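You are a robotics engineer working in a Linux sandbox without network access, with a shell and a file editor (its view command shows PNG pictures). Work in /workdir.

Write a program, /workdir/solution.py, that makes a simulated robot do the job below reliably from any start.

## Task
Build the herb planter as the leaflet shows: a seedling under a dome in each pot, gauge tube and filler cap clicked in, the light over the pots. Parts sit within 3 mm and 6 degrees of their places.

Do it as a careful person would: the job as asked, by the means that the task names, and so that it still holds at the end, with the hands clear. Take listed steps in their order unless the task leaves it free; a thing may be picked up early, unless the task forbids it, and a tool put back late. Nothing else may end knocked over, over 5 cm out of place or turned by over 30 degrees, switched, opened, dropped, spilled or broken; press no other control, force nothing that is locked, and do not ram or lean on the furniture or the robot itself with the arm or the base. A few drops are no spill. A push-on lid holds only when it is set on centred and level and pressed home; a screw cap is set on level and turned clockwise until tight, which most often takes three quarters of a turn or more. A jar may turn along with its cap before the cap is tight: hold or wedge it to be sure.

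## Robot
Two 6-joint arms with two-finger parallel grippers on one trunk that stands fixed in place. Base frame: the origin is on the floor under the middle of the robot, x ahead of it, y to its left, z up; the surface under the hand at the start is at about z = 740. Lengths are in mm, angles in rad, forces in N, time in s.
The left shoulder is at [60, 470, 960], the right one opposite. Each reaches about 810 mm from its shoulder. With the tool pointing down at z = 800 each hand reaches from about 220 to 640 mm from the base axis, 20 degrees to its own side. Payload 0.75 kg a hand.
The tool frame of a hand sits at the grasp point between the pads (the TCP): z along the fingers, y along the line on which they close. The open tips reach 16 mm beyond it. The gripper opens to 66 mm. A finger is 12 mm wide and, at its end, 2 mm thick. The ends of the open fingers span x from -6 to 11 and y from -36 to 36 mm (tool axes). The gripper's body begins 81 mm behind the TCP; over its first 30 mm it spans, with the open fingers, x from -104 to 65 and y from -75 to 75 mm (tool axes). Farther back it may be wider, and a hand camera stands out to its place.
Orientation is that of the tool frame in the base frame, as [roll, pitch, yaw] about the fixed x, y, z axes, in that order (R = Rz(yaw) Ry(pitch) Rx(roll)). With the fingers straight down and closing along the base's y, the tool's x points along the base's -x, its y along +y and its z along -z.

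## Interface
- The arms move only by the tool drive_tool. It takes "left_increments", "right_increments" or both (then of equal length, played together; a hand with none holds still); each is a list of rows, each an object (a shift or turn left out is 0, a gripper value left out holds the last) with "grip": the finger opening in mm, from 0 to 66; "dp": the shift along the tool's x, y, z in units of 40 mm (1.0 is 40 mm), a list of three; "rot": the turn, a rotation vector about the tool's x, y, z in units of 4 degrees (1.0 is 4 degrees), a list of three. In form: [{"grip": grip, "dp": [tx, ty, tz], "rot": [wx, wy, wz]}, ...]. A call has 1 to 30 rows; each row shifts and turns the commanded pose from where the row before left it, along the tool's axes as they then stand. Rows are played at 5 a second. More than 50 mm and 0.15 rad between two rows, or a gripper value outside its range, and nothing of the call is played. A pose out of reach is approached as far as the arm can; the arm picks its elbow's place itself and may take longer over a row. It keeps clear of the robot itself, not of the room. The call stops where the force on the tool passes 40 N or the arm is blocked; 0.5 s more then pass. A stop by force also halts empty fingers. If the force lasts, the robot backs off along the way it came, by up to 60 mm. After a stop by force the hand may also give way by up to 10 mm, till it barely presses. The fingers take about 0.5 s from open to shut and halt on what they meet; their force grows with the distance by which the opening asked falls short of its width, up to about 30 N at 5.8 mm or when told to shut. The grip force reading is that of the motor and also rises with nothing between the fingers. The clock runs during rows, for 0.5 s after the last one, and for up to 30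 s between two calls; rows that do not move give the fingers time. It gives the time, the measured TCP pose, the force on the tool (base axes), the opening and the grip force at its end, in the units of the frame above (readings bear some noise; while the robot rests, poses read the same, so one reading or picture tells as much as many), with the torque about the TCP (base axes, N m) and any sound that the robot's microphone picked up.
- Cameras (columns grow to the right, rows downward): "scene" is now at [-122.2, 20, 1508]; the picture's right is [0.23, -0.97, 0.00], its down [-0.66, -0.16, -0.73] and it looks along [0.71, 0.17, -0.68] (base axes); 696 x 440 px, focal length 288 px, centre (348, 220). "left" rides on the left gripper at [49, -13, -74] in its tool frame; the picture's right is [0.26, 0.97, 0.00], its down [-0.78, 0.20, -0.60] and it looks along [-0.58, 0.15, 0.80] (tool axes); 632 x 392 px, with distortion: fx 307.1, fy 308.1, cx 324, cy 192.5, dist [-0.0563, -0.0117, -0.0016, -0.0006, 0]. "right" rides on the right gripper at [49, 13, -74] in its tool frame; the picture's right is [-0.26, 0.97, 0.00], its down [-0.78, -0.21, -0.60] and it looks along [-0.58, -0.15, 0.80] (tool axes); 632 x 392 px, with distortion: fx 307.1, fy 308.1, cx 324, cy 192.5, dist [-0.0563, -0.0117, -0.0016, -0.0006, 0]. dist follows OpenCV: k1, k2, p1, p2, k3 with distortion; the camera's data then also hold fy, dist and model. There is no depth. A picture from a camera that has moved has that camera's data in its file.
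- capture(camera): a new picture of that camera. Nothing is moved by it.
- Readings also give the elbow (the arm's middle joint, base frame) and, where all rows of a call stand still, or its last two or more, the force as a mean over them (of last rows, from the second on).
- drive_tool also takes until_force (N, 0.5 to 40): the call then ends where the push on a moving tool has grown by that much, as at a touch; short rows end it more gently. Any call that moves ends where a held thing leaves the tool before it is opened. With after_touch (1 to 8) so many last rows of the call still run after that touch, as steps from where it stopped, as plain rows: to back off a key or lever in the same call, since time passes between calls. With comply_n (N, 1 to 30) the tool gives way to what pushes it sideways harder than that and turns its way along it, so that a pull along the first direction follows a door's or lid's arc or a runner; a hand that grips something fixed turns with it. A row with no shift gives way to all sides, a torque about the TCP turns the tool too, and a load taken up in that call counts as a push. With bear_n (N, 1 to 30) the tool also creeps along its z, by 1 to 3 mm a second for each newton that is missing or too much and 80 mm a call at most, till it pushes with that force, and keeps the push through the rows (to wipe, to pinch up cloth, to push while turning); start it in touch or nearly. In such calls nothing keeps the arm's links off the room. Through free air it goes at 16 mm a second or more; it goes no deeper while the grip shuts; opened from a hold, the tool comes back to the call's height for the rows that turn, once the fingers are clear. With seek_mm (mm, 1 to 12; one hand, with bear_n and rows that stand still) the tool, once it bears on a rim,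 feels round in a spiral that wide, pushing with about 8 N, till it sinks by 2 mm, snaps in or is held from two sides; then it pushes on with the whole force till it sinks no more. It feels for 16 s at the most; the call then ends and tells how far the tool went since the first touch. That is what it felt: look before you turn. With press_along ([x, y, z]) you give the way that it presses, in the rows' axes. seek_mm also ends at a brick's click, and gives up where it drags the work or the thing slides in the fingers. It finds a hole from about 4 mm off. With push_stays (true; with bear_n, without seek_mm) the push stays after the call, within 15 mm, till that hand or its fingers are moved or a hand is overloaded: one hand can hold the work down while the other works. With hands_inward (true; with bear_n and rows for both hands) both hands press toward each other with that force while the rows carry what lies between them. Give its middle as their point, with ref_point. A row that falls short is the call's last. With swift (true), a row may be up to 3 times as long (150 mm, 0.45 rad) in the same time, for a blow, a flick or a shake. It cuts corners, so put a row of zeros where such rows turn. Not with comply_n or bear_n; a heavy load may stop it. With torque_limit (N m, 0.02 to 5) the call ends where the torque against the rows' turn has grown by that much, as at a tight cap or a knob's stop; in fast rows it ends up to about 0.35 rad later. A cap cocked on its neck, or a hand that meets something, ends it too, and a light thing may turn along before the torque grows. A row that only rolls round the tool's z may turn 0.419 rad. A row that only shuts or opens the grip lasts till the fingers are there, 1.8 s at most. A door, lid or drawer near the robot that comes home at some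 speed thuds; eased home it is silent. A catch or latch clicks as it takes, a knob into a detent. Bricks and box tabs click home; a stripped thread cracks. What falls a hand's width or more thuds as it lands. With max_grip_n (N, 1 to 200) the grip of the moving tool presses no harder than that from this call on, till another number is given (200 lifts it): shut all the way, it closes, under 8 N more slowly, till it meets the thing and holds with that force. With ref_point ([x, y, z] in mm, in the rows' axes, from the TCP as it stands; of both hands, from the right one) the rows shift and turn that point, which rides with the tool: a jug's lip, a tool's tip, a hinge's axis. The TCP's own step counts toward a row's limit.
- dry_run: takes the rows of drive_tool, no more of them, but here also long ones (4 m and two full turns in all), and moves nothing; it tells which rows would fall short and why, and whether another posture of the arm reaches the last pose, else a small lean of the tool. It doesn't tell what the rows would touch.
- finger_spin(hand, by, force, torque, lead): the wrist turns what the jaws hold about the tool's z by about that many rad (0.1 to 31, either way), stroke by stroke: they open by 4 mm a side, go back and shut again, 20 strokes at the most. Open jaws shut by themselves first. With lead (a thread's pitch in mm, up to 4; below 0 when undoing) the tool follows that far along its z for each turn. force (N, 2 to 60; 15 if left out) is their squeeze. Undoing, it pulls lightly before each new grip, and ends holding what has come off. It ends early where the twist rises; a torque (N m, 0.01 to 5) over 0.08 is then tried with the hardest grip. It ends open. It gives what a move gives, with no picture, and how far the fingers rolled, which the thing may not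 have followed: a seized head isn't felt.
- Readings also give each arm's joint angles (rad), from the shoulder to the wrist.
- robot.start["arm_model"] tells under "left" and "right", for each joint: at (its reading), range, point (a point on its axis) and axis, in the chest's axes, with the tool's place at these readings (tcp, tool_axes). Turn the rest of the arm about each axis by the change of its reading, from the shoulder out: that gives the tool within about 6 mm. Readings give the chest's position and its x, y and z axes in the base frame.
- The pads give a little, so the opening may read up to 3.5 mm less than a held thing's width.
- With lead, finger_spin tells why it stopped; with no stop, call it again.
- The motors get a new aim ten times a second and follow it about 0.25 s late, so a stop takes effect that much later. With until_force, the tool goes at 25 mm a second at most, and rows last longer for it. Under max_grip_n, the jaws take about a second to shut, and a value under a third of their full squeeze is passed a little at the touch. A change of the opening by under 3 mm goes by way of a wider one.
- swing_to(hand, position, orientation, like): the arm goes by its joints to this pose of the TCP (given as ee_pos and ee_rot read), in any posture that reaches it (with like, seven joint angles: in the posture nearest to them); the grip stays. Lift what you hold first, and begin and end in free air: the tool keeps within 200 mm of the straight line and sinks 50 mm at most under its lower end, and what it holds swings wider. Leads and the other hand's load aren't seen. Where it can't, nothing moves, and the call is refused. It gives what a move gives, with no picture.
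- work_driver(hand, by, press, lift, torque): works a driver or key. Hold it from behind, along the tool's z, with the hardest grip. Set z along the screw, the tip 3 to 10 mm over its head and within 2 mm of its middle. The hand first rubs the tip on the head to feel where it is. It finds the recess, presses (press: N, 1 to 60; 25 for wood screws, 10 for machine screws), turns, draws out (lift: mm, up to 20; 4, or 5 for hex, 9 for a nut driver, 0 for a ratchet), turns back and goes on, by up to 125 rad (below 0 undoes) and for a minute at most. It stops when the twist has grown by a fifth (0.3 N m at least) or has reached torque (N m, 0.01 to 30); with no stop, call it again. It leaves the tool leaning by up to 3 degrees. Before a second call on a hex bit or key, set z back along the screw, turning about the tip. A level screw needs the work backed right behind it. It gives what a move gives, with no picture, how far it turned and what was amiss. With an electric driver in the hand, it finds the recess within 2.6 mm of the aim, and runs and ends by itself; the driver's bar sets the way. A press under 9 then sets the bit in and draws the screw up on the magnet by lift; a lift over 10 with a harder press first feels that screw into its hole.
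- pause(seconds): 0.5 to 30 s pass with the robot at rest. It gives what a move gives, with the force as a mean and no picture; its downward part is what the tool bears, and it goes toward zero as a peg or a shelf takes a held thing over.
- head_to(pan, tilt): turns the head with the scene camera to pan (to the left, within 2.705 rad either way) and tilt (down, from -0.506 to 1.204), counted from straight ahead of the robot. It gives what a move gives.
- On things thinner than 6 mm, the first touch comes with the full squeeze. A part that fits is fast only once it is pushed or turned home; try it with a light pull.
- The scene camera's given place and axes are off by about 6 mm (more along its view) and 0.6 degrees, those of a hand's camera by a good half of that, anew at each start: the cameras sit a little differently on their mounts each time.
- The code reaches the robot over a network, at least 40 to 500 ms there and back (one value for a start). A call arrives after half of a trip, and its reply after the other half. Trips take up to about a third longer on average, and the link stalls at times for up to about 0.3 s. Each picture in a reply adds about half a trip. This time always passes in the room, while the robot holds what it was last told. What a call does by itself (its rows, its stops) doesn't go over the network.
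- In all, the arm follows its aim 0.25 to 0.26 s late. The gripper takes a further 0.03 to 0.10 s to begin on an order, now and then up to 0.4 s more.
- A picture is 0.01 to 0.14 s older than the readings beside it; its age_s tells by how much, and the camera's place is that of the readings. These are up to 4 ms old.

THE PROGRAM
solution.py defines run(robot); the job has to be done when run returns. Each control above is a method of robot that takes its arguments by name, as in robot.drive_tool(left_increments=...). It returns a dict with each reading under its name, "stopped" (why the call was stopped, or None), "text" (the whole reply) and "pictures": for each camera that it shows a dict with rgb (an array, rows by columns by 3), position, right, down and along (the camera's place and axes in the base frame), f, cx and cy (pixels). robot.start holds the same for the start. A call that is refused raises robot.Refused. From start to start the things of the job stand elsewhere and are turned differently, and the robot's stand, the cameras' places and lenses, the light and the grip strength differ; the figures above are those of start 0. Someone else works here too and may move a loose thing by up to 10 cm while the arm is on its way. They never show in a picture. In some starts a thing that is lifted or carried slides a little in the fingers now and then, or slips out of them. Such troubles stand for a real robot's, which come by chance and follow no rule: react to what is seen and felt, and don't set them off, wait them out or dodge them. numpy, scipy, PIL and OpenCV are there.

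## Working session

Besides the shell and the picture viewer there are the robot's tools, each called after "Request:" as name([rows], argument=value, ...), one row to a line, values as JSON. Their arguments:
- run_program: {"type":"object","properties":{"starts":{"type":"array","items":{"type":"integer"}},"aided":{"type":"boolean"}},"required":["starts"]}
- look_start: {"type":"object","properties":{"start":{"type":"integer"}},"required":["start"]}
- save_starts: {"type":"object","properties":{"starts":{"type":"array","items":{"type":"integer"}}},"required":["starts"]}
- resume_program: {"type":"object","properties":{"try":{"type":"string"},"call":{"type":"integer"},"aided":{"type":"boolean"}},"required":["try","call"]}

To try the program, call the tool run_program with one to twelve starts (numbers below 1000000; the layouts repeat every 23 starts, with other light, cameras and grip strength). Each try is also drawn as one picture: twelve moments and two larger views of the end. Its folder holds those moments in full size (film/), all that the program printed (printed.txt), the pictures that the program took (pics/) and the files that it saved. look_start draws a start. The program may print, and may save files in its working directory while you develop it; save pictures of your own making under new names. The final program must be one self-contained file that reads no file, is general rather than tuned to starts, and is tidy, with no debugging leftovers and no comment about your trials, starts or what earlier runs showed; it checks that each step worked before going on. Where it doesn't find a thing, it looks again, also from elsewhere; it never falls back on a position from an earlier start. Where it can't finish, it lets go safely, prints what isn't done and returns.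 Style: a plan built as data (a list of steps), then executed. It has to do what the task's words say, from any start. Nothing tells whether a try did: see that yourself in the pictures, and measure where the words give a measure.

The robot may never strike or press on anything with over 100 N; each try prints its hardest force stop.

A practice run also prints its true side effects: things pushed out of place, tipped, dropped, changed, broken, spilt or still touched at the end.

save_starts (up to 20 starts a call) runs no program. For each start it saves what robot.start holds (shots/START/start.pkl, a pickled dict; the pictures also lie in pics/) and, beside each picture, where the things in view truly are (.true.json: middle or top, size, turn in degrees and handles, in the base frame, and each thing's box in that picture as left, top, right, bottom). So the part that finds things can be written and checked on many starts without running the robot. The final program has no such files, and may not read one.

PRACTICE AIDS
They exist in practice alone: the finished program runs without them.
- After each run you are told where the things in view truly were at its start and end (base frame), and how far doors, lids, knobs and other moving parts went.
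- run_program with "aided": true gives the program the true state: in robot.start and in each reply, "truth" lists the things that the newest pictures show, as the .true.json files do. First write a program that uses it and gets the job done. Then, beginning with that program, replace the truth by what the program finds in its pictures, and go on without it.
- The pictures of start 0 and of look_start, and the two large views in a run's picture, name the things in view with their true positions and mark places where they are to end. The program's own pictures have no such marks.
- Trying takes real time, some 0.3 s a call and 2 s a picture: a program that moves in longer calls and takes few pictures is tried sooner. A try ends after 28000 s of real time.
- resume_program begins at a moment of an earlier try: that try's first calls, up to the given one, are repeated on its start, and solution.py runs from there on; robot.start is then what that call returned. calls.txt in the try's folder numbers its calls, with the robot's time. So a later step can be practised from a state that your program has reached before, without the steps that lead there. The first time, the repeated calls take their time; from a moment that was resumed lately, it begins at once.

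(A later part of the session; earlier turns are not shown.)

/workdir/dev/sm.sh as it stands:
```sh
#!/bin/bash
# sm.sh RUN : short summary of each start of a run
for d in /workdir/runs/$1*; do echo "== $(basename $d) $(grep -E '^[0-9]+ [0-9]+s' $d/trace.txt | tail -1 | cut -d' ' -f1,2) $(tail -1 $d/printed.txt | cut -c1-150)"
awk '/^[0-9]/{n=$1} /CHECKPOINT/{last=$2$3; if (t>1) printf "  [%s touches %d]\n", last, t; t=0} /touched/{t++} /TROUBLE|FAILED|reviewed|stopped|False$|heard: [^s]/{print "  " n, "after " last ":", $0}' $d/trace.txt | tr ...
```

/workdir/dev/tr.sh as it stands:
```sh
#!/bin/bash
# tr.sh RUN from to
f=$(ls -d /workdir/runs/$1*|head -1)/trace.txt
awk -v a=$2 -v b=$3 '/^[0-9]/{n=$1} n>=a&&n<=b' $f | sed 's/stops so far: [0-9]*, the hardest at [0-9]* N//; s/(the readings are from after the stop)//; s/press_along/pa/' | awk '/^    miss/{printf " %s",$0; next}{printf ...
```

Request:
run_program(starts=[1,2,3,4,5,6], aided=true)

```text
start 1: the program ran to its end; ended at 892 s after 362 calls; force stops 1, the hardest at 40 N; side effects: none; picture: runs/031_start1/film.png
truly, at the start (base frame, mm): planter trough middle [508.0, 68.0, 770.0], turned -83.0 degrees; planter deck middle [567.0, 524.0, 765.0], turned -169.0 degrees; seedling pot middle [428.0, -346.0, 770.0], turned -107.0 degrees; basil seedling middle [386.0, -69.0, 776.0], turned -152.0 degrees; seedling dome middle [393.0, -217.0, 765.0], turned 134.0 degrees; seedling pot middle [445.0, -146.0, 770.0], turned -90.0 degrees; basil seedling middle [646.0, -4.0, 776.0], turned 132.0 degrees; seedling dome middle [530.0, -225.0, 765.0], turned 102.0 degrees; seedling pot middle [732.0, -291.0, 766.0], turned 22.0 degrees; basil seedling middle [758.0, -189.0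, 776.0], turned 89.0 degrees; seedling dome middle [454.0, -474.0, 761.0], turned -55.0 degrees; seedling pot middle [367.0, 95.0, 766.0], turned 90.0 degrees; basil seedling middle [621.0, -347.0, 780.0], turned 80.0 degrees; seedling dome middle [605.0, -221.0, 765.0], turned -90.0 degrees; level float middle [565.0, -340.0, 788.0], turned -90.0 degrees; light post middle [602.0, 367.0, 809.0], turned -84.0 degrees
truly, at the end (base frame, mm): planter trough middle [335.0, 63.0, 770.0], turned -89.0 degrees; planter deck middle [335.0, 64.0, 812.0], turned -89.0 degrees; seedling pot middle [303.0, 88.0, 822.0], turned -23.0 degrees; basil seedling middle [456.0, -274.0, 780.0], turned 177.0 degrees; seedling dome middle [393.0, -217.0, 765.0], turned 134.0 degrees; seedling pot middle [330.0, 34.0, 824.0], turned -81.0 degrees; basil seedling middle [646.0, -4.0, 776.0], turned 132.0 degrees; seedling dome middle [530.0, -225.0, 765.0], turned 102.0 degrees; seedling pot middle [384.0, -5.0, 831.0], turned 150.0 degrees; basil seedling middle [758.0, -189.0, 776.0], turned 89.0 degrees; seedling dome middle [454.0, -474.0, 761.0], turned -55.0 degrees; seedling pot middle [312.0, 172.0, 789.0], turned 90.0 degrees; basil seedling middle [621.0, -347.0, 780.0], turned 80.0 degrees; seedling dome middle [605.0, -221.0, 765.0], turned -90.0 degrees; light post middle [602.0, 367.0, 809.0], turned -84.0 degrees; grow light middle [460.0, 355.0, 757.0], turned 180.0 degrees
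Trying again, since the pot 2 is not in its seat.
Trying again, since the pot slipped out.
Trying again, since no grasp takes the pot 3 to its seat.
Trying again, since no grasp takes the pot 3 to its seat.
Trying again, since no grasp takes the pot 3 to its seat.
Trying again, since no grasp takes the pot 3 to its seat.
Trying again, since no grasp takes the pot 3 to its seat.
Trying again, since no grasp takes the pot 3 to its seat.
Trying again, since no grasp takes the pot 3 to its seat.
Trying again, since no grasp takes the pot 3 to its seat.
Trying again, since no grasp takes the pot 3 to its seat.
Trying again, since no grasp takes the pot 3 to its seat.
Trying again, since no grasp takes the pot 3 to its seat.
FAILED pot 3
undone ['pot 3', 'pot 4', 'seedling 1', 'seedling 2', 'seedling 3', 'seedling 4', 'dome 1', 'dome 2', 'dome 3', 'dome 4', 'post', 'lamp'] cpu 127

start 2: the program ran to its end; ended at 1406 s after 654 calls; force stops 0; side effects: none; picture: runs/031_start2/film.png
truly, at the start (base frame, mm): planter trough middle [450.0, 67.0, 770.0], turned -92.0 degrees; planter deck middle [444.0, 445.0, 763.0], turned -179.0 degrees; seedling pot middle [478.0, -243.0, 770.0], turned -99.0 degrees; basil seedling middle [336.0, -458.0, 776.0], turned 159.0 degrees; seedling dome middle [505.0, -451.0, 761.0], turned -37.0 degrees; seedling pot middle [272.0, -84.0, 766.0], turned 73.0 degrees; basil seedling middle [250.0, -474.0, 776.0], turned 134.0 degrees; seedling dome middle [584.0, 4.0, 761.0], turned -154.0 degrees; seedling pot middle [321.0, 54.0, 766.0], turned 149.0 degrees; basil seedling middle [573.0, -226.0, 780.0], turned -109.0 degrees; seedling dome middle [694.0, -455.0, 761.0], turned 29.0 degrees; seedling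 pot middle [588.0, 129.0, 766.0], turned 33.0 degrees; basil seedling middle [363.0, -295.0, 780.0], turned -141.0 degrees; seedling dome middle [341.0, -91.0, 761.0], turned -179.0 degrees; level float middle [515.0, -390.0, 788.0], turned -90.0 degrees; light post middle [571.0, 313.0, 809.0], turned -89.0 degrees
truly, at the end (base frame, mm): planter trough middle [292.0, 11.0, 770.0], turned -92.0 degrees; planter deck middle [291.0, 12.0, 812.0], turned -92.0 degrees; seedling pot middle [270.0, 48.0, 789.0], turned -25.0 degrees; basil seedling middle [268.0, -24.0, 802.0], turned -163.0 degrees; seedling dome middle [268.0, -24.0, 829.0], turned -39.0 degrees; seedling pot middle [268.0, -24.0, 789.0], turned 73.0 degrees; basil seedling middle [264.0, -95.0, 802.0], turned 166.0 degrees; seedling dome middle [265.0, -96.0, 829.0], turned 145.0 degrees; seedling pot middle [273.0, 121.0, 789.0], turned 155.0 degrees; basil seedling middle [273.0, 121.0, 802.0], turned -82.0 degrees; seedling dome middle [273.0, 121.0, 829.0], turned 102.0 degrees; seedling pot middle [265.0, -96.0, 789.0], turned -2.0 degrees; basil seedling middle [270.0, 47.0, 802.0], turned -82.0 degrees; seedling dome middle [271.0, 48.0, 829.0], turned -121.0 degrees; level float middle [326.0, -103.0, 790.0], turned -66.0 degrees; light post middle [330.0, 11.0, 870.0], turned 178.0 degrees
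Trying again, since the pot has moved.
undone [] cpu 209

start 3: the program ran to its end; ended at 688 s after 270 calls; force stops 1, the hardest at 40 N; side effects: none; picture: runs/031_start3/film.png
truly, at the start (base frame, mm): planter trough middle [457.0, -35.0, 770.0], turned -93.0 degrees; planter deck middle [535.0, 431.0, 763.0], turned 169.0 degrees; seedling pot middle [322.0, -76.0, 766.0], turned -122.0 degrees; basil seedling middle [525.0, -317.0, 780.0], turned 35.0 degrees; seedling dome middle [331.0, -157.0, 761.0], turned 134.0 degrees; seedling pot middle [519.0, -245.0, 770.0], turned 177.0 degrees; basil seedling middle [618.0, -555.0, 776.0], turned 73.0 degrees; seedling dome middle [600.0, -236.0, 765.0], turned 145.0 degrees; seedling pot middle [617.0, -123.0, 766.0], turned 28.0 degrees; basil seedling middle [476.0, -374.0, 780.0], turned -90.0 degrees; seedling dome middle [728.0, -397.0, 761.0], turned -113.0 degrees; seedling pot middle [411.0, -245.0, 770.0], turned 68.0 degrees; basil seedling middle [447.0, -510.0, 776.0], turned -95.0 degrees; seedling dome middle [680.0, -295.0, 761.0], turned 125.0 degrees; level float middle [565.0, -440.0, 788.0], turned -90.0 degrees; light post middle [634.0, 278.0, 809.0], turned -101.0 degrees
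truly, at the end (base frame, mm): planter trough middle [429.0, -17.0, 770.0], turned -28.0 degrees; planter deck middle [428.0, -16.0, 812.0], turned -28.0 degrees; seedling pot middle [322.0, -76.0, 766.0], turned -122.0 degrees; basil seedling middle [526.0, -317.0, 780.0], turned 35.0 degrees; seedling dome middle [331.0, -157.0, 761.0], turned 134.0 degrees; seedling pot middle [519.0, -245.0, 770.0], turned 176.0 degrees; basil seedling middle [618.0, -555.0, 776.0], turned 73.0 degrees; seedling dome middle [600.0, -235.0, 765.0], turned 145.0 degrees; seedling pot middle [621.0, -123.0, 766.0], turned 24.0 degrees; basil seedling middle [477.0, -374.0, 780.0], turned -89.0 degrees; seedling dome middle [728.0, -397.0, 761.0], turned -113.0 degrees; seedling pot middle [411.0, -246.0, 770.0], turned 68.0 degrees; basil seedling middle [447.0, -510.0, 776.0], turned -95.0 degrees; seedling dome middle [680.0, -295.0, 761.0], turned 125.0 degrees; light post middle [634.0, 278.0, 809.0], turned -101.0 degrees; grow light middle [469.0, 307.0, 757.0], turned -11.0 degrees
Trying again, since the gauge tube slipped out.
Trying again, since no grasp takes the gauge tube to its seat.
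Trying again, since no grasp takes the gauge tube to its seat.
Trying again, since no grasp takes the gauge tube to its seat.
Trying again, since no grasp takes the gauge tube to its seat.
Trying again, since no grasp takes the gauge tube to its seat.
Trying again, since no grasp takes the gauge tube to its seat.
Trying again, since no grasp takes the gauge tube to its seat.
Trying again, since no grasp takes the gauge tube to its seat.
Trying again, since no grasp takes the gauge tube to its seat.
Trying again, since no grasp takes the gauge tube to its seat.
Trying again, since no grasp takes the gauge tube to its seat.
FAILED gauge tube
undone ['gauge tube', 'pot 1', 'pot 2', 'pot 3', 'pot 4', 'seedling 1', 'seedling 2', 'seedling 3', 'seedling 4', 'dome 1', 'dome 2', 'dome 3', 'dome 4', 'post', 'lamp'] cpu 84

start 4: the program ran to its end; ended at 1649 s after 747 calls; force stops 2, the hardest at 40 N; side effects: planter pot1 is still touched; picture: runs/031_start4/film.png
truly, at the start (base frame, mm): planter trough middle [495.0, 36.0, 770.0], turned -93.0 degrees; planter deck middle [459.0, 460.0, 765.0], turned -2.0 degrees; seedling pot middle [345.0, -98.0, 766.0], turned -55.0 degrees; basil seedling middle [577.0, -461.0, 776.0], turned -44.0 degrees; seedling dome middle [426.0, -343.0, 765.0], turned -154.0 degrees; seedling pot middle [572.0, -294.0, 770.0], turned 1.0 degrees; basil seedling middle [383.0, -506.0, 776.0], turned 111.0 degrees; seedling dome middle [361.0, -25.0, 761.0], turned 88.0 degrees; seedling pot middle [300.0, -179.0, 766.0], turned -4.0 degrees; basil seedling middle [608.0, -44.0, 776.0], turned 13.0 degrees; seedling dome middle [500.0, -338.0, 765.0], turned 69.0 degrees; seedling pot middle [446.0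, -266.0, 770.0], turned -21.0 degrees; basil seedling middle [740.0, -431.0, 776.0], turned -55.0 degrees; seedling dome middle [783.0, -356.0, 761.0], turned -155.0 degrees; level float middle [565.0, -390.0, 788.0], turned -90.0 degrees; light post middle [612.0, 283.0, 809.0], turned -93.0 degrees
truly, at the end (base frame, mm): planter trough middle [401.0, 11.0, 770.0], turned -61.0 degrees; planter deck middle [401.0, 11.0, 812.0], turned -61.0 degrees; seedling pot middle [163.0, -563.0, 979.0], turned -149.0 degrees; basil seedling middle [331.0, 96.0, 802.0], turned 48.0 degrees; seedling dome middle [426.0, -343.0, 765.0], turned -154.0 degrees; seedling pot middle [330.0, 95.0, 789.0], turned 58.0 degrees; seedling dome middle [362.0, -246.0, 765.0], turned 68.0 degrees; basil seedling middle [159.0, -561.0, 991.0], turned -26.0 degrees; seedling dome middle [500.0, -338.0, 765.0], turned 69.0 degrees; seedling pot middle [434.0, -95.0, 789.0], turned 31.0 degrees; basil seedling middle [364.0, 32.0, 782.0], turned 18.0 degrees; seedling dome middle [783.0, -356.0, 761.0], turned -155.0 degrees; light post middle [612.0, 283.0, 809.0], turned -93.0 degrees; grow light middle [445.0, 290.0, 757.0], turned -3.0 degrees; gauge tube middle [488.0, -69.0, 835.0], turned -2.0 degrees; filler cap middle [380.0, 127.0, 814.0], turned -134.0 degrees
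Trying again, since the trough has moved.
Trying again, since the right hand stopped: stopped in row 5 (right hand): the force on the tool passed its limit at 40 N (the readings are from after the stop); the commanded pose is now the measured one.
Trying again, since the deck is not where it was.
Trying again, since the seedling 2 is not in its seat.
Trying again, since the seedling 2 is not in its seat.
Trying again, since the right hand stopped: stopped in row 7 (right hand): the force on the tool passed its limit at 40 N (the readings are from after the stop); the commanded pose is now the measured one.
Trying again, since the seedling 3 is not in its seat.
The seedling is nowhere to be seen.
FAILED seedling 3
undone ['seedling 3', 'dome 1', 'dome 2', 'dome 3', 'dome 4', 'post', 'lamp'] cpu 271

start 5: the program ran to its end; ended at 1286 s after 577 calls; force stops 0; side effects: planter pot2 on the floor; picture: runs/031_start5/film.png
truly, at the start (base frame, mm): planter trough middle [414.0, 31.0, 770.0], turned -88.0 degrees; planter deck middle [510.0, 461.0, 765.0], turned 153.0 degrees; seedling pot middle [315.0, -196.0, 770.0], turned -90.0 degrees; basil seedling middle [271.0, 5.0, 776.0], turned -160.0 degrees; seedling dome middle [329.0, -346.0, 765.0], turned 44.0 degrees; seedling pot middle [459.0, -482.0, 766.0], turned -140.0 degrees; basil seedling middle [424.0, -348.0, 780.0], turned -177.0 degrees; seedling dome middle [522.0, -190.0, 765.0], turned 103.0 degrees; seedling pot middle [648.0, -383.0, 766.0], turned -142.0 degrees; basil seedling middle [317.0, -448.0, 776.0], turned -173.0 degrees; seedling dome middle [555.0, -261.0, 765.0], turned -98.0 degrees; seedling pot middle [550.0, 54.0, 766.0], turned -154.0 degrees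; basil seedling middle [388.0, -230.0, 780.0], turned 102.0 degrees; seedling dome middle [552.0, -48.0, 761.0], turned 67.0 degrees; level float middle [515.0, -390.0, 788.0], turned -90.0 degrees; light post middle [547.0, 279.0, 809.0], turned -90.0 degrees
truly, at the end (base frame, mm): planter trough middle [287.0, 3.0, 770.0], turned -92.0 degrees; planter deck middle [287.0, 3.0, 812.0], turned -92.0 degrees; seedling pot middle [261.0, 26.0, 823.0], turned 157.0 degrees; basil seedling middle [290.0, 338.0, 780.0], turned -100.0 degrees; seedling dome middle [329.0, -346.0, 765.0], turned 44.0 degrees; basil seedling middle [424.0, -348.0, 780.0], turned -177.0 degrees; seedling dome middle [522.0, -190.0, 765.0], turned 103.0 degrees; seedling pot middle [268.0, 111.0, 789.0], turned -64.0 degrees; basil seedling middle [317.0, -448.0, 776.0], turned -173.0 degrees; seedling dome middle [555.0, -261.0, 765.0], turned -98.0 degrees; seedling pot middle [298.0, 88.0, 831.0], turned 24.0 degrees; basil seedling middle [388.0, -230.0, 780.0], turned 102.0 degrees; seedling dome middle [552.0, -48.0, 761.0], turned 67.0 degrees; light post middle [547.0, 279.0, 809.0], turned -90.0 degrees; grow light middle [380.0, 277.0, 757.0], turned 0.0 degrees; gauge tube middle [322.0, -110.0, 835.0], turned 164.0 degrees
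Trying again, since the pot 2 is not in its seat.
Trying again, since the pot 2 is not in its seat.
Trying again, since the pot has moved.
Trying again, since the pot slipped out.
Trying again, since the pot slipped out.
Trying again, since the pot 2 is not in its seat.
The pot is nowhere to be seen.
FAILED pot 2
undone ['pot 2', 'pot 4', 'seedling 1', 'seedling 2', 'seedling 3', 'seedling 4', 'dome 1', 'dome 2', 'dome 3', 'dome 4', 'post', 'lamp'] cpu 179

start 6: the program ran to its end; ended at 1005 s after 454 calls; force stops 0; side effects: none; picture: runs/031_start6/film.png
truly, at the start (base frame, mm): planter trough middle [512.0, 18.0, 770.0], turned -90.0 degrees; planter deck middle [483.0, 443.0, 763.0], turned -179.0 degrees; seedling pot middle [530.0, -516.0, 766.0], turned -1.0 degrees; basil seedling middle [329.0, -368.0, 780.0], turned 122.0 degrees; seedling dome middle [736.0, -266.0, 761.0], turned -4.0 degrees; seedling pot middle [381.0, -138.0, 766.0], turned -99.0 degrees; basil seedling middle [567.0, -240.0, 780.0], turned 99.0 degrees; seedling dome middle [620.0, -102.0, 761.0], turned 2.0 degrees; seedling pot middle [476.0, -191.0, 770.0], turned -171.0 degrees; basil seedling middle [617.0, -1.0, 776.0], turned 28.0 degrees; seedling dome middle [575.0, -308.0, 765.0], turned 61.0 degrees; seedling pot middle [339.0, -24.0, 766.0], turned -51.0 degrees; basil seedling middle [376.0, -499.0, 776.0], turned 6.0 degrees; seedling dome middle [463.0, -459.0, 761.0], turned -19.0 degrees; level float middle [553.0, -386.0, 788.0], turned -89.0 degrees; light post middle [610.0, 312.0, 809.0], turned -89.0 degrees
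truly, at the end (base frame, mm): planter trough middle [340.0, 16.0, 770.0], turned -92.0 degrees; planter deck middle [340.0, 17.0, 812.0], turned -92.0 degrees; seedling pot middle [530.0, -516.0, 766.0], turned -1.0 degrees; basil seedling middle [329.0, -368.0, 780.0], turned 122.0 degrees; seedling dome middle [736.0, -266.0, 761.0], turned -4.0 degrees; seedling pot middle [596.0, -457.0, 766.0], turned -114.0 degrees; basil seedling middle [567.0, -240.0, 780.0], turned 99.0 degrees; seedling dome middle [620.0, -102.0, 761.0], turned 2.0 degrees; seedling pot middle [476.0, -191.0, 770.0], turned -171.0 degrees; basil seedling middle [617.0, -1.0, 776.0], turned 28.0 degrees; seedling dome middle [575.0, -308.0, 765.0], turned 61.0 degrees; seedling pot middle [417.0, -351.0, 770.0], turned -80.0 degrees; basil seedling middle [376.0, -499.0, 776.0], turned 6.0 degrees; seedling dome middle [463.0, -459.0, 761.0], turned -19.0 degrees; level float middle [374.0, -97.0, 790.0], turned -23.0 degrees; light post middle [610.0, 312.0, 809.0], turned -89.0 degrees
Trying again, since the gauge tube does not go into its seat.
Trying again, since the fingers missed the gauge tube.
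Trying again, since the fingers missed the gauge tube.
Trying again, since the fingers missed the gauge tube.
Trying again, since the fingers missed the gauge tube.
Trying again, since the fingers missed the gauge tube.
Trying again, since the fingers missed the gauge tube.
Trying again, since the fingers missed the gauge tube.
Trying again, since the fingers missed the gauge tube.
Trying again, since the fingers missed the gauge tube.
Trying again, since the fingers missed the gauge tube.
Trying again, since the fingers missed the gauge tube.
FAILED gauge tube
undone ['gauge tube', 'pot 1', 'pot 2', 'pot 3', 'pot 4', 'seedling 1', 'seedling 2', 'seedling 3', 'seedling 4', 'dome 1', 'dome 2', 'dome 3', 'dome 4', 'post', 'lamp'] cpu 89
```

```bash
cd /workdir/dev; ./sm.sh 031 200 | awk '!s[substr($0,index($0,":"))]++ || /==/'
```

```text
== 031_start1 362 892s undone ['pot 3', 'pot 4', 'seedling 1', 'seedling 2', 'seedling 3', 'seedling 4', 'dome 1', 'dome 2', 'dome 3', 'dome 4', 'post', 'lamp'] cpu 127
 271 after pot1: verdict pot 2 rating 0.31 False
 278 after pot1: verdict pot 2 rating 0.47 False
 278 after pot1: TROUBLE the pot 2 is not in its seat
 284 after pot1: verdict pot 2 rating 0.51 False
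 284 after pot1: verdict pot 3 rating 0.55 False
 284 after pot1: reviewed; lost ['pot'] missing ['pot'] not upright []
 290 after pot1: verdict pot 4 rating 0.51 False
 290 after pot1: reviewed; lost [] missing [] not upright [('pot', [335.0, -39.0, 827.0], 77)]
 320 after pot1: verdict pot 2 rating 0.32 False
 343 after pot2: 343 838s r 11 [306.7 21.9 862.6] F [-1.3 -3.9 2.6] gap 0.0 25.6 stops so far: 1, the hardest at 40 N | stopped in row 7 (right hand): the force on the tool passed its limit at 40 N (t
 343 after pot2: TROUBLE the pot slipped out
 353 after pot2: verdict pot 3 rating 0.56 False
 353 after pot2: reviewed; lost ['pot', 'pot'] missing ['pot'] not upright [('pot', [389.0, -9.0, 832.0], 180)]
 359 after pot2: reviewed; lost [] missing [] not upright [('pot', [389.0, -7.0, 833.0], 179), ('pot', [337.0, -32.0, 827.0], 77)]
 359 after pot2: TROUBLE no grasp takes the pot 3 to its seat
 361 after pot2: FAILED pot 3
== 031_start2 654 1406s undone [] cpu 209
 66 after survey42: TROUBLE the pot has moved
 145 after site_trough120: verdict deck rating 1.05 False
 270 after fillercap: verdict gauge tube rating 1.19 False
 [gaugetube touches 3]
== 031_start3 270 688s undone ['gauge tube', 'pot 1', 'pot 2', 'pot 3', 'pot 4', 'seedling 1', 'seedling 2', 'seedling 3', 'seedling 4', 'dome 1', 'dome 2', 'dome 3', 'dome 
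 [float208 touches 6]
 260 after fillercap: 260 661s r 10 [519.5 -56.7 824. ] F [-2. -1.6 2.8] gap 0.0 15.7 stops so far: 1, the hardest at 40 N | stopped in row 8 (right hand): the force on the tool passed its limit at 40
 260 after fillercap: TROUBLE the gauge tube slipped out
 269 after fillercap: reviewed; lost [] missing [] not upright [('gauge tube', [475.0, 58.0, 751.0], 94)]
 269 after fillercap: TROUBLE no grasp takes the gauge tube to its seat
 269 after fillercap: FAILED gauge tube
== 031_start4 747 1649s undone ['seedling 3', 'dome 1', 'dome 2', 'dome 3', 'dome 4', 'post', 'lamp'] cpu 271
 69 after survey42: TROUBLE the trough has moved
 176 after float149: 176 400s r 22 [386.2 114.3 823.2] F [-3.8 -6.1 3.3] gap 32.5 28.3 heard: pop
 [gaugetube touches 2]
 362 after pot4: 362 751s r 6 [333.7 79.3 836.6] F [ 1.2 2.5 -3.8] gap 29.8 28.5 stops so far: 1, the hardest at 40 N | stopped in row 5 (right hand): the force on the tool passed its limit at 40 N (t
 362 after pot4: TROUBLE the right hand stopped: stopped in row 5 (right hand): the force on the tool passed its limit at 40 N (the readings are from after the stop); the commanded pose is now the mea
 389 after pot4: TROUBLE the deck is not where it was
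 406 after pot4: reviewed; lost [] missing [] not upright []
 462 after seedling1: verdict seedling 2 rating 0.04 False
 463 after seedling1: 463 973s r 23 [ 165.9 -553.4 1020.2] F [ 2.6 -1.3 2.5] gap 40.2 0.1 heard: thud | stops so far: 1, the hardest at 40 N
 469 after seedling1: verdict seedling 2 rating 0.42 False
 469 after seedling1: TROUBLE the seedling 2 is not in its seat
 475 after seedling1: verdict seedling 2 rating 0.32 False
 475 after seedling1: verdict seedling 3 rating 0.44 False
 475 after seedling1: reviewed; lost ['seedling'] missing ['seedling'] not upright []
 482 after seedling1: verdict seedling 2 rating 0.44 False
 482 after seedling1: verdict seedling 3 rating 0.47 False
 482 after seedling1: verdict seedling 4 rating 0.50 False
 496 after seedling1: verdict seedling 3 rating 0.57 False
 526 after seedling1: verdict seedling 2 rating 0.71 False
 533 after seedling1: verdict seedling 2 rating 0.63 False
 539 after seedling1: verdict seedling 2 rating 0.48 False
 546 after seedling1: verdict seedling 2 rating 0.73 False
 546 after seedling1: verdict seedling 3 rating 0.50 False
 578 after seedling2: 578 1253s r 7 [409. -30.9 868.3] F [-0.3 -1.1 2.3] gap 30.6 28.1 stops so far: 2, the hardest at 40 N | stopped in row 7 (right hand): the force on the tool passed its limit at 4
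 578 after seedling2: TROUBLE the right hand stopped: stopped in row 7 (right hand): the force on the tool passed its limit at 40 N (the readings are from after the stop); the commanded pose is now th
 615 after seedling2: verdict seedling 3 rating 0.30 False
 621 after seedling2: verdict seedling 3 rating 0.29 False
 621 after seedling2: TROUBLE the seedling 3 is not in its seat
 627 after seedling2: verdict seedling 3 rating 0.26 False
 633 after seedling2: verdict seedling 3 rating 0.33 False
 639 after seedling2: verdict seedling 3 rating 0.32 False
 673 after seedling2: reviewed; lost ['seedling', 'dome'] missing ['seedling', 'dome'] not upright []
 680 after seedling2: verdict dome 2 rating 0.31 False
 680 after seedling2: verdict dome 3 rating 0.38 False
 680 after seedling2: verdict dome 4 rating 0.51 False
 719 after seedling2: reviewed; lost ['seedling', 'dome', 'dome'] missing ['seedling', 'dome'] not upright []
 744 after seedling2: FAILED seedling 3
== 031_start5 577 1286s undone ['pot 2', 'pot 4', 'seedling 1', 'seedling 2', 'seedling 3', 'seedling 4', 'dome 1', 'dome 2', 'dome 3', 'dome 4', 'post', 'lamp'] cpu 179
 254 after pot1: verdict pot 2 rating 0.39 False
 261 after pot1: verdict pot 2 rating 0.43 False
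 267 after pot1: verdict pot 2 rating 0.48 False
 267 after pot1: verdict pot 3 rating 0.57 False
 267 after pot1: verdict pot 4 rating 0.61 False
 307 after pot1: verdict pot 2 rating 0.59 False
 313 after pot1: verdict pot 2 rating 0.52 False
 313 after pot1: verdict pot 4 rating 0.60 False
 320 after pot1: verdict pot 2 rating 0.60 False
 320 after pot1: verdict pot 4 rating 0.52 False
 327 after pot1: verdict pot 2 rating 0.58 False
 327 after pot1: verdict pot 4 rating 0.54 False
 334 after pot1: verdict pot 2 rating 0.46 False
 334 after pot1: verdict pot 4 rating 0.50 False
 347 after pot1: reviewed; lost [] missing [] not upright [('pot', [284.0, 291.0, 766.0], 77)]
 372 after pot1: 372 816s l 26 [263. 51.8 851. ] F [-0.4 4.7 -0.1] gap 0.0 23.8 stopped in row 12 (left hand): the held thing left the tool; the commanded pose is now the measured one
 381 after pot1: verdict pot 4 rating 0.56 False
 381 after pot1: reviewed; lost [] missing [] not upright [('pot', [284.0, 291.0, 766.0], 77), ('pot', [311.0, 62.0, 826.0], 78)]
 396 after pot1: 396 869s l 14 [253. 40.1 862.4] F [-0.3 1.3 3.2] gap 0.0 24.0 stopped in row 14 (left hand): the held thing left the tool; the commanded pose is now the measured one
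 405 after pot1: verdict pot 4 rating 0.65 False
 405 after pot1: reviewed; lost [] missing [] not upright [('pot', [284.0, 291.0, 766.0], 77), ('pot', [297.0, -34.0, 825.0], 77)]
 437 after pot1: 437 962s r 3 [258. 39.1 820.8] F [ 2.2 5.7 23.8] gap 57.4 0.3 heard: thud, thud
 441 after pot1: verdict pot 2 rating 0.45 False
 448 after pot1: verdict pot 2 rating 0.54 False
 454 after pot1: reviewed; lost ['pot'] missing ['pot'] not upright [('pot', [283.0, 290.0, 766.0], 77)]
 461 after pot1: verdict pot 4 rating 0.53 False
 461 after pot1: reviewed; lost ['pot', 'pot'] missing ['pot'] not upright []
 475 after pot1: verdict pot 2 rating 0.50 False
 488 after pot1: reviewed; lost ['pot', 'pot'] missing ['pot'] not upright [('pot', [279.0, 292.0, 765.0], 78)]
 528 after pot1: reviewed; lost ['pot', 'pot', 'pot'] missing ['pot'] not upright []
 574 after pot1: FAILED pot 2
== 031_start6 454 1005s undone ['gauge tube', 'pot 1', 'pot 2', 'pot 3', 'pot 4', 'seedling 1', 'seedling 2', 'seedling 3', 'seedling 4', 'dome 1', 'dome 2', 'dome 3', 'dome 
 316 after fillercap: TROUBLE the gauge tube does not go into its seat
 338 after fillercap: TROUBLE the fingers missed the gauge tube
 [withdraw454 touches 7]
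```

```bash
cd /workdir/dev; ./tr.sh 031_start1 245 271 190; ./tr.sh 031_start5 232 254 190
```

```text
245 capture right
 refit pot step [ 0. 0. -0.] [-0.3 0.3 0. ] doubt [0.1 0.1 0. ] [0.2 0.2 0.5] rating 1.16 seen 213 vs truth [ 3.9 -3.4 0.4]
246 585s r 7 [ 444.5 -146.6 826.3] F [ 0.6 -1.4 2.4] gap 64.6 0.1 
247 587s r 7 [ 445. -145. 824.2] F [-0.5 -0.2 1.5] gap 64.6 0.0 miss [-0.2 -0.4 -1.5] [ 0.2 -0. 0.2]
248 capture right
 refit pot step [ 0. 0. -0.] [-0.2 -0.4 0. ] doubt [0.1 0.1 0. ] [0.2 0.2 0.3] rating 1.02 seen 250 vs truth [ 3.7 -3.7 0.4]
249 590s r 6 [ 444.6 -144.5 819.4] F [-2. -1.2 1.9] gap 64.6 0.1 miss [-0.4 0.4 0.7] [-0. -0.1 -0.1]
250 592s r 7 [ 445.9 -144.5 802.9] F [ 1.4 -0.4 2.4] gap 64.6 0.0 miss [1. 0.1 0.8] [ 0.1 -0.1 0.1]
251 594s r 3 [ 445.7 -144.6 802.8] F [-0.5 -0.6 3.7] gap 49.0 32.5 
252 596s r 9 [ 446.3 -144.7 824.3] F [ 1.4 0.5 -3.5] gap 49.0 33.1 
253 602s r 20 [308.5 86.8 883.6] F [ 0.4 -0.3 1.5] gap 49.0 32.8 
254 capture right
 load pot step [-0. 0.1 0. ] [ 0. -0. 0.4] doubt [0.4 0.3 1. ] [0.1 0.1 0.3] rating 0.93 seen 211 vs truth [ 5.2 -2.8 0.9]
 refit deck step [ 0. 0. -0.1] [0.1 0.1 0. ] doubt [0.1 0.1 0.1] [0.2 0.1 0.3] rating 0.92 seen 214 vs truth [ 5.7 -3.1 4. ]
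255 605s r 6 [308.5 87. 875.6] F [1.5 2.3 0.8] gap 49.0 33.1 
256 607s r 7 [311.2 86.9 873. ] F [1.4 5. 2.2] gap 49.0 34.0 miss [ 1.7 -2.7 -4.5] [-0.3 0. 0. ]
257 capture right
 load pot step [ 0.4 0. -0.1] [-0. -0. 0.6] doubt [0.4 0.2 1. ] [0.1 0.1 0.3] rating 1.00 seen 209 vs truth [ 5.6 -2.6 0.9]
 refit deck step [ 0. 0. -0.] [-0. -0.1 0. ] doubt [0.1 0.1 0.1] [0.2 0.1 0.2] rating 0.90 seen 214 vs truth [ 5.7 -3.2 4. ]
258 610s r 7 [309. 89.9 873.4] F [1.8 3.8 2.2] gap 49.0 33.0 miss [0. 1.1 1.7] [ 0.2 -0.3 -0.2]
259 612s r 8 [314.4 94.4 865. ] F [ -3.8 -10.2 15.6] gap 49.0 32.6 miss [ 6.5 7.4 24.6] [ 2.1 -1. 0.1]
260 614s r 6 [311.9 93.9 860.5] F [ -5.8 -13.5 25.2] gap 49.5 33.2 miss [ 3.1 5.6 17.5] [ 1.7 -0.8 -0.2]
261 617s r 7 [302. 87.5 825. ] F [-0.3 -0.5 17.8] gap 44.4 31.8 miss [ -9.5 -5.8 -21.7] [-2. 1.2 0. ]
262 620s r 8 [302.3 86.8 825.3] F [-2. -0.6 8.5] gap 44.4 32.3 miss [-3.9 -1.8 -9.1] [-0.7 0.6 0.2]
263 622s r 7 [302.3 86.3 825.4] F [-0.2 4.5 5.6] gap 44.4 31.7 miss [-3.3 -2.4 -7.6] [-1. 0.3 0.4]
264 624s r 7 [302.3 86.3 826.9] F [-2.4 -2. -1. ] gap 44.4 31.6 miss [-4.2 -2.1 -7.6] [-0.6 0.3 0.3]
265 626s r 7 [314.2 86.2 840.6] F [-2.3 -4.8 2.7] gap 44.4 31.9 miss [ 9.2 -0.8 6.9] [ 0.6 -0.5 -0.7]
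266 628s r 7 [313.3 90.9 840.2] F [ 1.5 2. 10.1] gap 44.4 32.0 miss [ 5. 2.7 11.7] [ 1.2 -0.5 -0.4]
267 631s r 3 [312.8 91.1 840. ] F [0.6 1.3 0.7] gap 57.5 0.0 
268 633s r 8 [312.2 90.6 848.7] F [-0.3 -0.8 -2.8] gap 57.5 0.0 
269 634s r 0 {'position': [312.2, 90.6, 863.7], 'orientation': [-3.11, 0.27, -2.06]} [310.6 86.4 850.3] F [-3.5 -7.4 -1.2] gap 57.5 0.0 
270 636s r 6 [285.3 54.9 857.5] F [ 2.9 7.5 -0.5] gap 57.5 0.0 
271 capture right
 refit deck step [ 0. 0. -0.3] [2.5 3.6 0. ] doubt [0.1 0.1 0.1] [0.2 0.1 0.3] rating 1.02 seen 180 vs truth [ 5.2 -2.6 4. ]
 fit_seated pot step [0.2 0.3 0. ] [ 0.3 -0.1 0.4] doubt [1.1 1.4 2. ] [1.2 1.6 1.2] rating 0.31 seen 169 vs truth [ 8.3 3. -27.1]
 verdict pot 2 rating 0.31 False

232 487s r 6 [ 460.7 -481.7 814.4] F [0.5 0.3 3.6] gap 64.4 0.0 miss [ 0.2 -0.2 -0.8] [ 0. -0.1 -0.1]
233 489s r 7 [ 460.3 -481.9 798.3] F [-0.9 -0.3 1.3] gap 64.4 0.0 miss [-0.3 -0.3 -0.4] [-0.1 0.1 0. ]
234 491s r 3 [ 460.1 -481.9 798.1] F [ 0. -0.3 3.5] gap 49.0 33.4 
235 493s r 9 [ 458.5 -480.7 823.1] F [ 2.1 -0.2 -4.8] gap 49.0 33.0 
236 500s r 29 [262.2 38.7 877. ] F [0.1 2. 1.6] gap 49.0 32.7 
237 capture right
 load pot step [ 0. 0.2 -0. ] [-0. -0.1 -0.7] doubt [0.5 0.3 1. ] [0.2 0.1 0.3] rating 0.64 seen 230 vs truth [-4.1 -0.6 0.5]
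 refit deck step [ 0. 0. -0.1] [-0. 0.3 0. ] doubt [0.1 0.1 0.1] [0.1 0.1 0.2] rating 1.04 seen 297 vs truth [-3.5 -1.2 4. ]
238 503s r 6 [262.9 39.7 871.5] F [0.9 0.8 2. ] gap 48.7 33.6 
239 505s r 7 [265.9 39.6 866.7] F [-0.4 -1. 1.1] gap 48.7 33.0 miss [ 2. -1.8 -4.4] [-0.1 -0.1 -0.3]
240 capture right
 load pot step [-0.2 0. -0. ] [-0. -0.1 -0.7] doubt [0.5 0.3 1. ] [0.1 0.1 0.3] rating 0.63 seen 231 vs truth [-4.4 -0.9 1. ]
 refit deck step [0. 0. 0.] [0. 0. 0.] doubt [0.1 0.1 0.1] [0.1 0.1 0.2] rating 1.05 seen 272 vs truth [-3.5 -1.2 4. ]
241 508s r 7 [263.9 41.1 869.5] F [-0.5 -3.8 2.2] gap 48.7 33.1 miss [ 0.2 -0.3 4.4] [ 0. -0.2 0.3]
242 510s r 8 [269.1 45.7 858.2] F [-1.4 -7. 23.1] gap 48.7 32.6 miss [ 5.8 6.7 23.9] [ 2.3 -0.9 -0.1]
243 512s r 6 [255.9 38.1 819.6] F [ -4.1 -10.6 11.9] gap 44.4 30.4 miss [ -9.9 -5.5 -16.6] [-1.9 1. 0.3]
244 514s r 8 [257. 38.8 820. ] F [0.3 3.7 8.1] gap 44.4 31.1 miss [-5. -1.3 -9.8] [-0.6 0.4 0.3]
245 516s r 7 [261.5 40.6 827.6] F [-0.6 3.4 4.9] gap 44.4 30.1 miss [ 0.2 0.6 -0.9] [-0.1 0.1 -0.1]
246 518s r 7 [269.5 39.6 834.7] F [0.8 2. 2.8] gap 44.4 30.3 miss [ 7.1 -0.6 3.7] [ 0.6 -0.5 -0.5]
247 520s r 7 [267.3 40.1 833.5] F [-1. -2.7 1.3] gap 44.4 30.6 miss [ 0.6 -0.6 -0.8] [ 0.1 0.2 -0.1]
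248 522s r 7 [267.2 40.3 834.3] F [-0.6 -0.8 2.8] gap 44.4 30.4 miss [ 1.7 -0.6 0.5] [-0.2 -0.1 0.4]
249 524s r 6 [263.1 42.4 828.1] F [-2.6 -7.6 9. ] gap 44.4 29.8 miss [-1.3 1.5 6. ] [ 0.1 0. -0.3]
250 525s r 3 [263.4 42.3 822.8] F [-0.4 0. 2.4] gap 57.4 0.0 
251 528s r 9 [262.1 42.9 844.4] F [ 1.1 0.8 -4. ] gap 57.4 0.0 
252 528s r 0 {'position': [262.1, 42.9, 859.4], 'orientation': [3.14, -0.0, -2.62]} [260.8 39.4 847.6] F [-2.3 -4. -1. ] gap 57.4 0.0 
253 531s r 11 [268.7 40.9 877.7] F [1.1 2.4 1.9] gap 57.4 0.0 
254 capture right
 refit deck step [ 0. 0. -0.1] [1.9 2. 0. ] doubt [0.1 0.1 0.1] [0.1 0.1 0.2] rating 0.92 seen 281 vs truth [-3.6 -1.2 4. ]
 fit_seated pot step [ 1.6 1.2 -0. ] [ 0.7 0.4 -0.3] doubt [0.9 1.2 2. ] [1. 0.7 1.3] rating 0.39 seen 235 vs truth [ 3.9 1.2 -27.8]
 verdict pot 2 rating 0.39 False
```

```bash
cd /workdir/dev; ./tr.sh 031_start3 248 261 230; ./tr.sh 031_start6 222 262 190
```

```text
248 630s r 7 [542.1 -35.1 893.6] F [ 0.8 -0.2 2.5] gap 15.2 21.0 miss [0.5 0.9 1.1] [-0. -0.1 -0.1]
249 632s r 7 [546.5 -32.1 888.1] F [-0.8 1.3 12.3] gap 15.2 21.4 miss [ 6.5 5.5 17.6] [ 1.5 -1.8 -0. ]
250 635s r 7 [545.6 -32.7 887.9] F [-3.7 -3.5 18.6] gap 15.2 21.1 miss [ 4.2 4.1 15.6] [ 1.3 -1. -0.3]
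251 637s r 7 [544.9 -33.3 880.2] F [ 3. 3.6 18.4] gap 15.2 21.2 miss [2.4 1.9 4.4] [ 0.5 -0.8 0.3]
252 639s r 7 [540.1 -38.6 860.6] F [ 2.3 1.3 14.8] gap 14.9 20.8 miss [ -5. -4.5 -13.9] [-1. 1.7 -0.2]
253 642s r 8 [539.2 -38.5 860.6] F [ 2.2 3.1 13. ] gap 14.9 21.4 miss [-1.1 -1.1 -5. ] [-0.6 0.1 0.1]
254 644s r 7 [538.8 -39.2 860.9] F [ 1.6 -0.4 11.4] gap 14.9 21.2 miss [-2.6 -2.2 -5.7] [-0.4 0.7 -0.1]
255 646s r 7 [538.4 -39. 861. ] F [2.5 2.4 7.7] gap 14.9 21.3 miss [-2.1 -1.6 -4.8] [-0.6 0.4 0.2]
256 650s r 14 {'bear_n': 3.0, 'pa': [0.57, 0.01, 0.82]} [538.2 -39.1 861.3] F [2.5 1.9 6.8] gap 14.9 21.5 
 touched [-4.2 -3.2 2.8]
257 653s r 13 [534.1 -42.6 860.3] F [ 0. -0.9 14.2] gap 15.2 20.4 
 pressed 10 [-9.4 -8. 1.8]
258 656s r 10 [532.7 -44.5 859. ] F [ 6.5 3.9 23.8] gap 15.2 20.5 
 pressed 16 [-10.8 -10.1 0.5]
259 659s r 10 [529.9 -46.8 856.1] F [ 5.4 4.6 26.1] gap 15.2 20.6 
 pressed 22 [-14.1 -13.3 -2.4]
260 661s r 10 [519.5 -56.7 824. ] F [-2. -1.6 2.8] gap 0.0 15.7 | stopped in row 8 (right hand): the force on the tool passed its limit at 40 N ; the commanded pose is now the measured one
 TROUBLE the gauge tube slipped out
261 662s r 3 [519.6 -56.7 824. ] F [-1.3 -1.3 -0.3] gap 0.0 16.4 

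222 533s r 7 [372.8 -95.7 857.2] F [ 3.1 2. 22.3] gap 14.8 22.6 
 pressed 22 [-2.4 -1.3 2.5]
223 535s r 7 [372.4 -95.9 856.6] F [ 2. 1.2 27.4] gap 14.8 21.6 
 pressed 27 [-2.9 -1.5 1.9]
224 538s r 12 [372.5 -95.8 857.1] F [-1.8 -3. 3.1] gap 14.8 22.2 
 rested [-2.8 -1.4 2.4]
225 capture right
 load gauge tube step [-0.5 9.7 0.1] [-2.2 -0.4 -3.7] doubt [0.5 0.4 2. ] [0.3 0.2 0.5] rating 1.04 seen 122 vs truth 
 refit deck step [ 0. 0. -0.4] [-1.1 -0.5 0. ] doubt [0.1 0.1 0.1] [0.2 0.1 0.2] rating 0.80 seen 128 vs truth [-1.6 -0.6 4. ]
226 541s r 8 [372.2 -95.1 875.5] F [ 0.6 0.5 -5.8] gap 14.8 22.2 
227 542s r 0 {'position': [372.2, -95.1, 890.5], 'orientation': [-3.14, 0.05, -2.58]} [369.8 -98. 878. ] F [-0.3 -1.4 -2.7] gap 14.8 22.4 
228 545s r 7 [378.2 -93.4 880.7] F [0.6 0.8 1.9] gap 14.8 21.3 miss [3.8 1.5 8.2] [ 0.6 -0.7 -0.1]
229 capture right
 load gauge tube step [ 0.4 -3. -0. ] [ 0.9 -0.1 1.6] doubt [0.4 0.4 1. ] [0.5 0.3 1.2] rating 0.73 seen 117 vs truth 
 refit deck step [0. 0. 0.] [-0. -0.1 0. ] doubt [0.1 0.1 0.1] [0.1 0.1 0.2] rating 0.86 seen 227 vs truth [-1.6 -0.7 4. ]
230 548s r 11 [376.9 -94. 879.2] F [-2.5 -2.8 10.5] gap 14.8 21.7 miss [0.4 0.4 7.2] [ 0.4 -0.3 0. ]
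231 550s r 6 [378.9 -90.7 879. ] F [-4.5 -4.2 16.1] gap 14.8 22.6 miss [2.7 4.2 6.3] [ 0.9 -0.6 -0. ]
232 552s r 6 [378.9 -91.5 878.9] F [-3.8 -4.4 20.3] gap 14.8 22.4 miss [1.8 1.9 4.8] [ 0.6 -0.5 0.1]
233 555s r 6 [379.5 -92.4 879. ] F [-4. -6.9 23.1] gap 14.8 22.0 miss [2.2 0.7 4.3] [ 0.4 -0.6 -0. ]
234 557s r 6 [378.5 -92.2 878.7] F [-3.8 -4.3 25.5] gap 14.8 22.2 miss [0.3 1.1 3.3] [ 0.2 -0.2 0.1]
235 559s r 7 [380.1 -91.8 878.4] F [ 0.8 0.7 29.1] gap 15.2 22.2 miss [3. 1.9 3.7] [ 0.5 -0.4 0.1]
236 561s r 7 [378.9 -91.9 877.7] F [ 0.6 -0.3 29.4] gap 15.2 22.6 miss [0.4 1.2 2.5] [ 0.4 -0.1 -0.4]
237 565s r 14 {'bear_n': 3.0, 'pa': [-0.03, -0.01, 0.99]} [371.1 -98.6 877.9] F [-2.6 -2.6 5.1] gap 14.8 22.1 
 touched [-7. -6.9 18.6]
238 567s r 7 [370.9 -99.1 877.5] F [ 0.3 -0.4 13.4] gap 14.8 22.1 
 pressed 10 [-7.1 -7.6 18.2]
239 569s r 7 [370. -99.5 877.4] F [ 4.3 4.5 19.7] gap 14.8 22.4 
 pressed 16 [-8. -8. 18.1]
240 571s r 7 [ 363.1 -107.1 853.7] F [1. 0.5 1.4] gap 14.8 22.2 
 pressed 22 [-16.7 -18. -5. ]
241 575s r 14 [ 370.6 -103.6 844.1] F [ 4.2 5.3 20.7] gap 14.8 22.2 
 pressed 27 [ -7.6 -12.9 -15.1]
242 578s r 9 [ 370.4 -103.7 844.1] F [-4.2 -6.2 3.5] gap 14.8 22.0 
 rested [ -8. -13.1 -15.1]
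243 capture right
 load gauge tube step [ 0.8 0.2 -0. ] [-5.2 -0.1 -4.5] doubt [0.4 0.4 1. ] [0.4 0.2 0.6] rating 0.72 seen 78 vs truth 
 refit deck step [ 0. 0. -0.1] [0.3 0.2 0. ] doubt [0.1 0.1 0.1] [0.2 0.1 0.2] rating 1.06 seen 91 vs truth [-1.3 -0.5 4. ]
244 582s r 11 [ 369.1 -100.9 879.8] F [ 2.2 2.1 -4. ] gap 14.8 21.9 
245 582s r 0 {'position': [369.1, -100.9, 894.8], 'orientation': [-3.13, -0.12, -2.59]} [ 366.3 -103.8 883.8] F [-4. -3.9 0. ] gap 14.8 21.9 
246 586s r 11 [379.2 -92.4 885.2] F [-0.2 0. 2. ] gap 14.8 22.2 miss [4.2 2.2 7.8] [ 0.6 -0.9 -0.2]
247 capture right
 load gauge tube step [ 1.4 3.8 -0.1] [-1.1 -0.1 -1. ] doubt [0.4 0.5 1. ] [0.5 0.3 0.8] rating 0.71 seen 117 vs truth 
 refit deck step [ 0. 0. -0.1] [ 0. -0.3 0. ] doubt [0.1 0.1 0.1] [0.1 0.1 0.2] rating 0.83 seen 213 vs truth [-1.3 -0.8 4. ]
248 590s r 13 [376.5 -92.6 871.6] F [1.8 2.3 7.5] gap 14.8 22.3 miss [2.4 1.8 1.9] [ 0.3 -0.2 0.1]
249 592s r 7 [375.4 -94.1 871.6] F [4.2 5.1 9.3] gap 14.8 22.3 miss [1. 0. 1.7] [ 0.2 -0.2 -0.2]
250 594s r 7 [374.2 -94.2 871.7] F [3.1 2.9 9. ] gap 14.8 22.4 miss [-0.4 -0. 1.4] [ 0.1 -0.1 0.1]
251 596s r 7 [373.5 -95.1 871.6] F [-2.4 -3.8 8.3] gap 14.8 22.2 miss [-1. -1. 1.1] [-0. 0.2 -0.1]
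252 599s r 7 [373.5 -93.8 871.7] F [-1. -1.3 10.4] gap 14.8 21.5 miss [-0.1 0.7 1. ] [-0.1 -0.2 0. ]
253 601s r 7 [375.3 -93.1 871.4] F [-2. -3.6 12.8] gap 14.8 21.9 miss [1.3 1.3 0.9] [ 0.4 -0.1 -0. ]
254 603s r 7 [375. -94.9 871.5] F [-2.7 -3.6 11.3] gap 14.8 22.2 miss [ 0.1 -1.7 1. ] [-0.2 0. 0. ]
255 607s r 14 {'bear_n': 3.0, 'pa': [0.08, -0.02, 0.99]} [372. -96.8 871.8] F [-3.3 -3.2 4.2] gap 14.8 22.4 
 touched [-2.6 -2.6 14.3]
256 609s r 8 [370.1 -98.6 871.3] F [-2. -2.4 11.8] gap 14.8 21.8 
 pressed 10 [-5.1 -5. 13.9]
257 611s r 7 [370.1 -98.4 871.1] F [ 3.2 3.9 19. ] gap 14.8 22.1 
 pressed 16 [-5. -4.6 13.7]
258 614s r 7 [368.3 -98.8 870.6] F [ 0.7 2.1 25.4] gap 14.8 21.9 
 pressed 22 [-7.1 -5. 13.2]
259 616s r 7 [ 361.3 -107.3 845.7] F [-0.6 -0.1 7.2] gap 14.8 21.9 
 pressed 27 [-16. -16.2 -11.2]
260 618s r 8 [369. -99.1 845.9] F [-3.2 -4.2 4.5] gap 14.8 22.0 
 rested [ -6.4 -5.8 -11.5]
261 capture right
 load gauge tube step [0.8 4.6 0. ] [-2.5 0.1 -1.4] doubt [0.7 0.7 1. ] [0.4 0.2 0.7] rating 0.72 seen 53 vs truth 
 refit deck step [0. 0. 0.4] [0.4 1.1 0. ] doubt [0.1 0.1 0.1] [0.2 0.1 0.2] rating 0.91 seen 119 vs truth [-1.9 -0.6 4. ]
262 622s r 10 [370.2 -96.6 879.4] F [ 0.5 0.7 -4.6] gap 14.8 22.0 
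```

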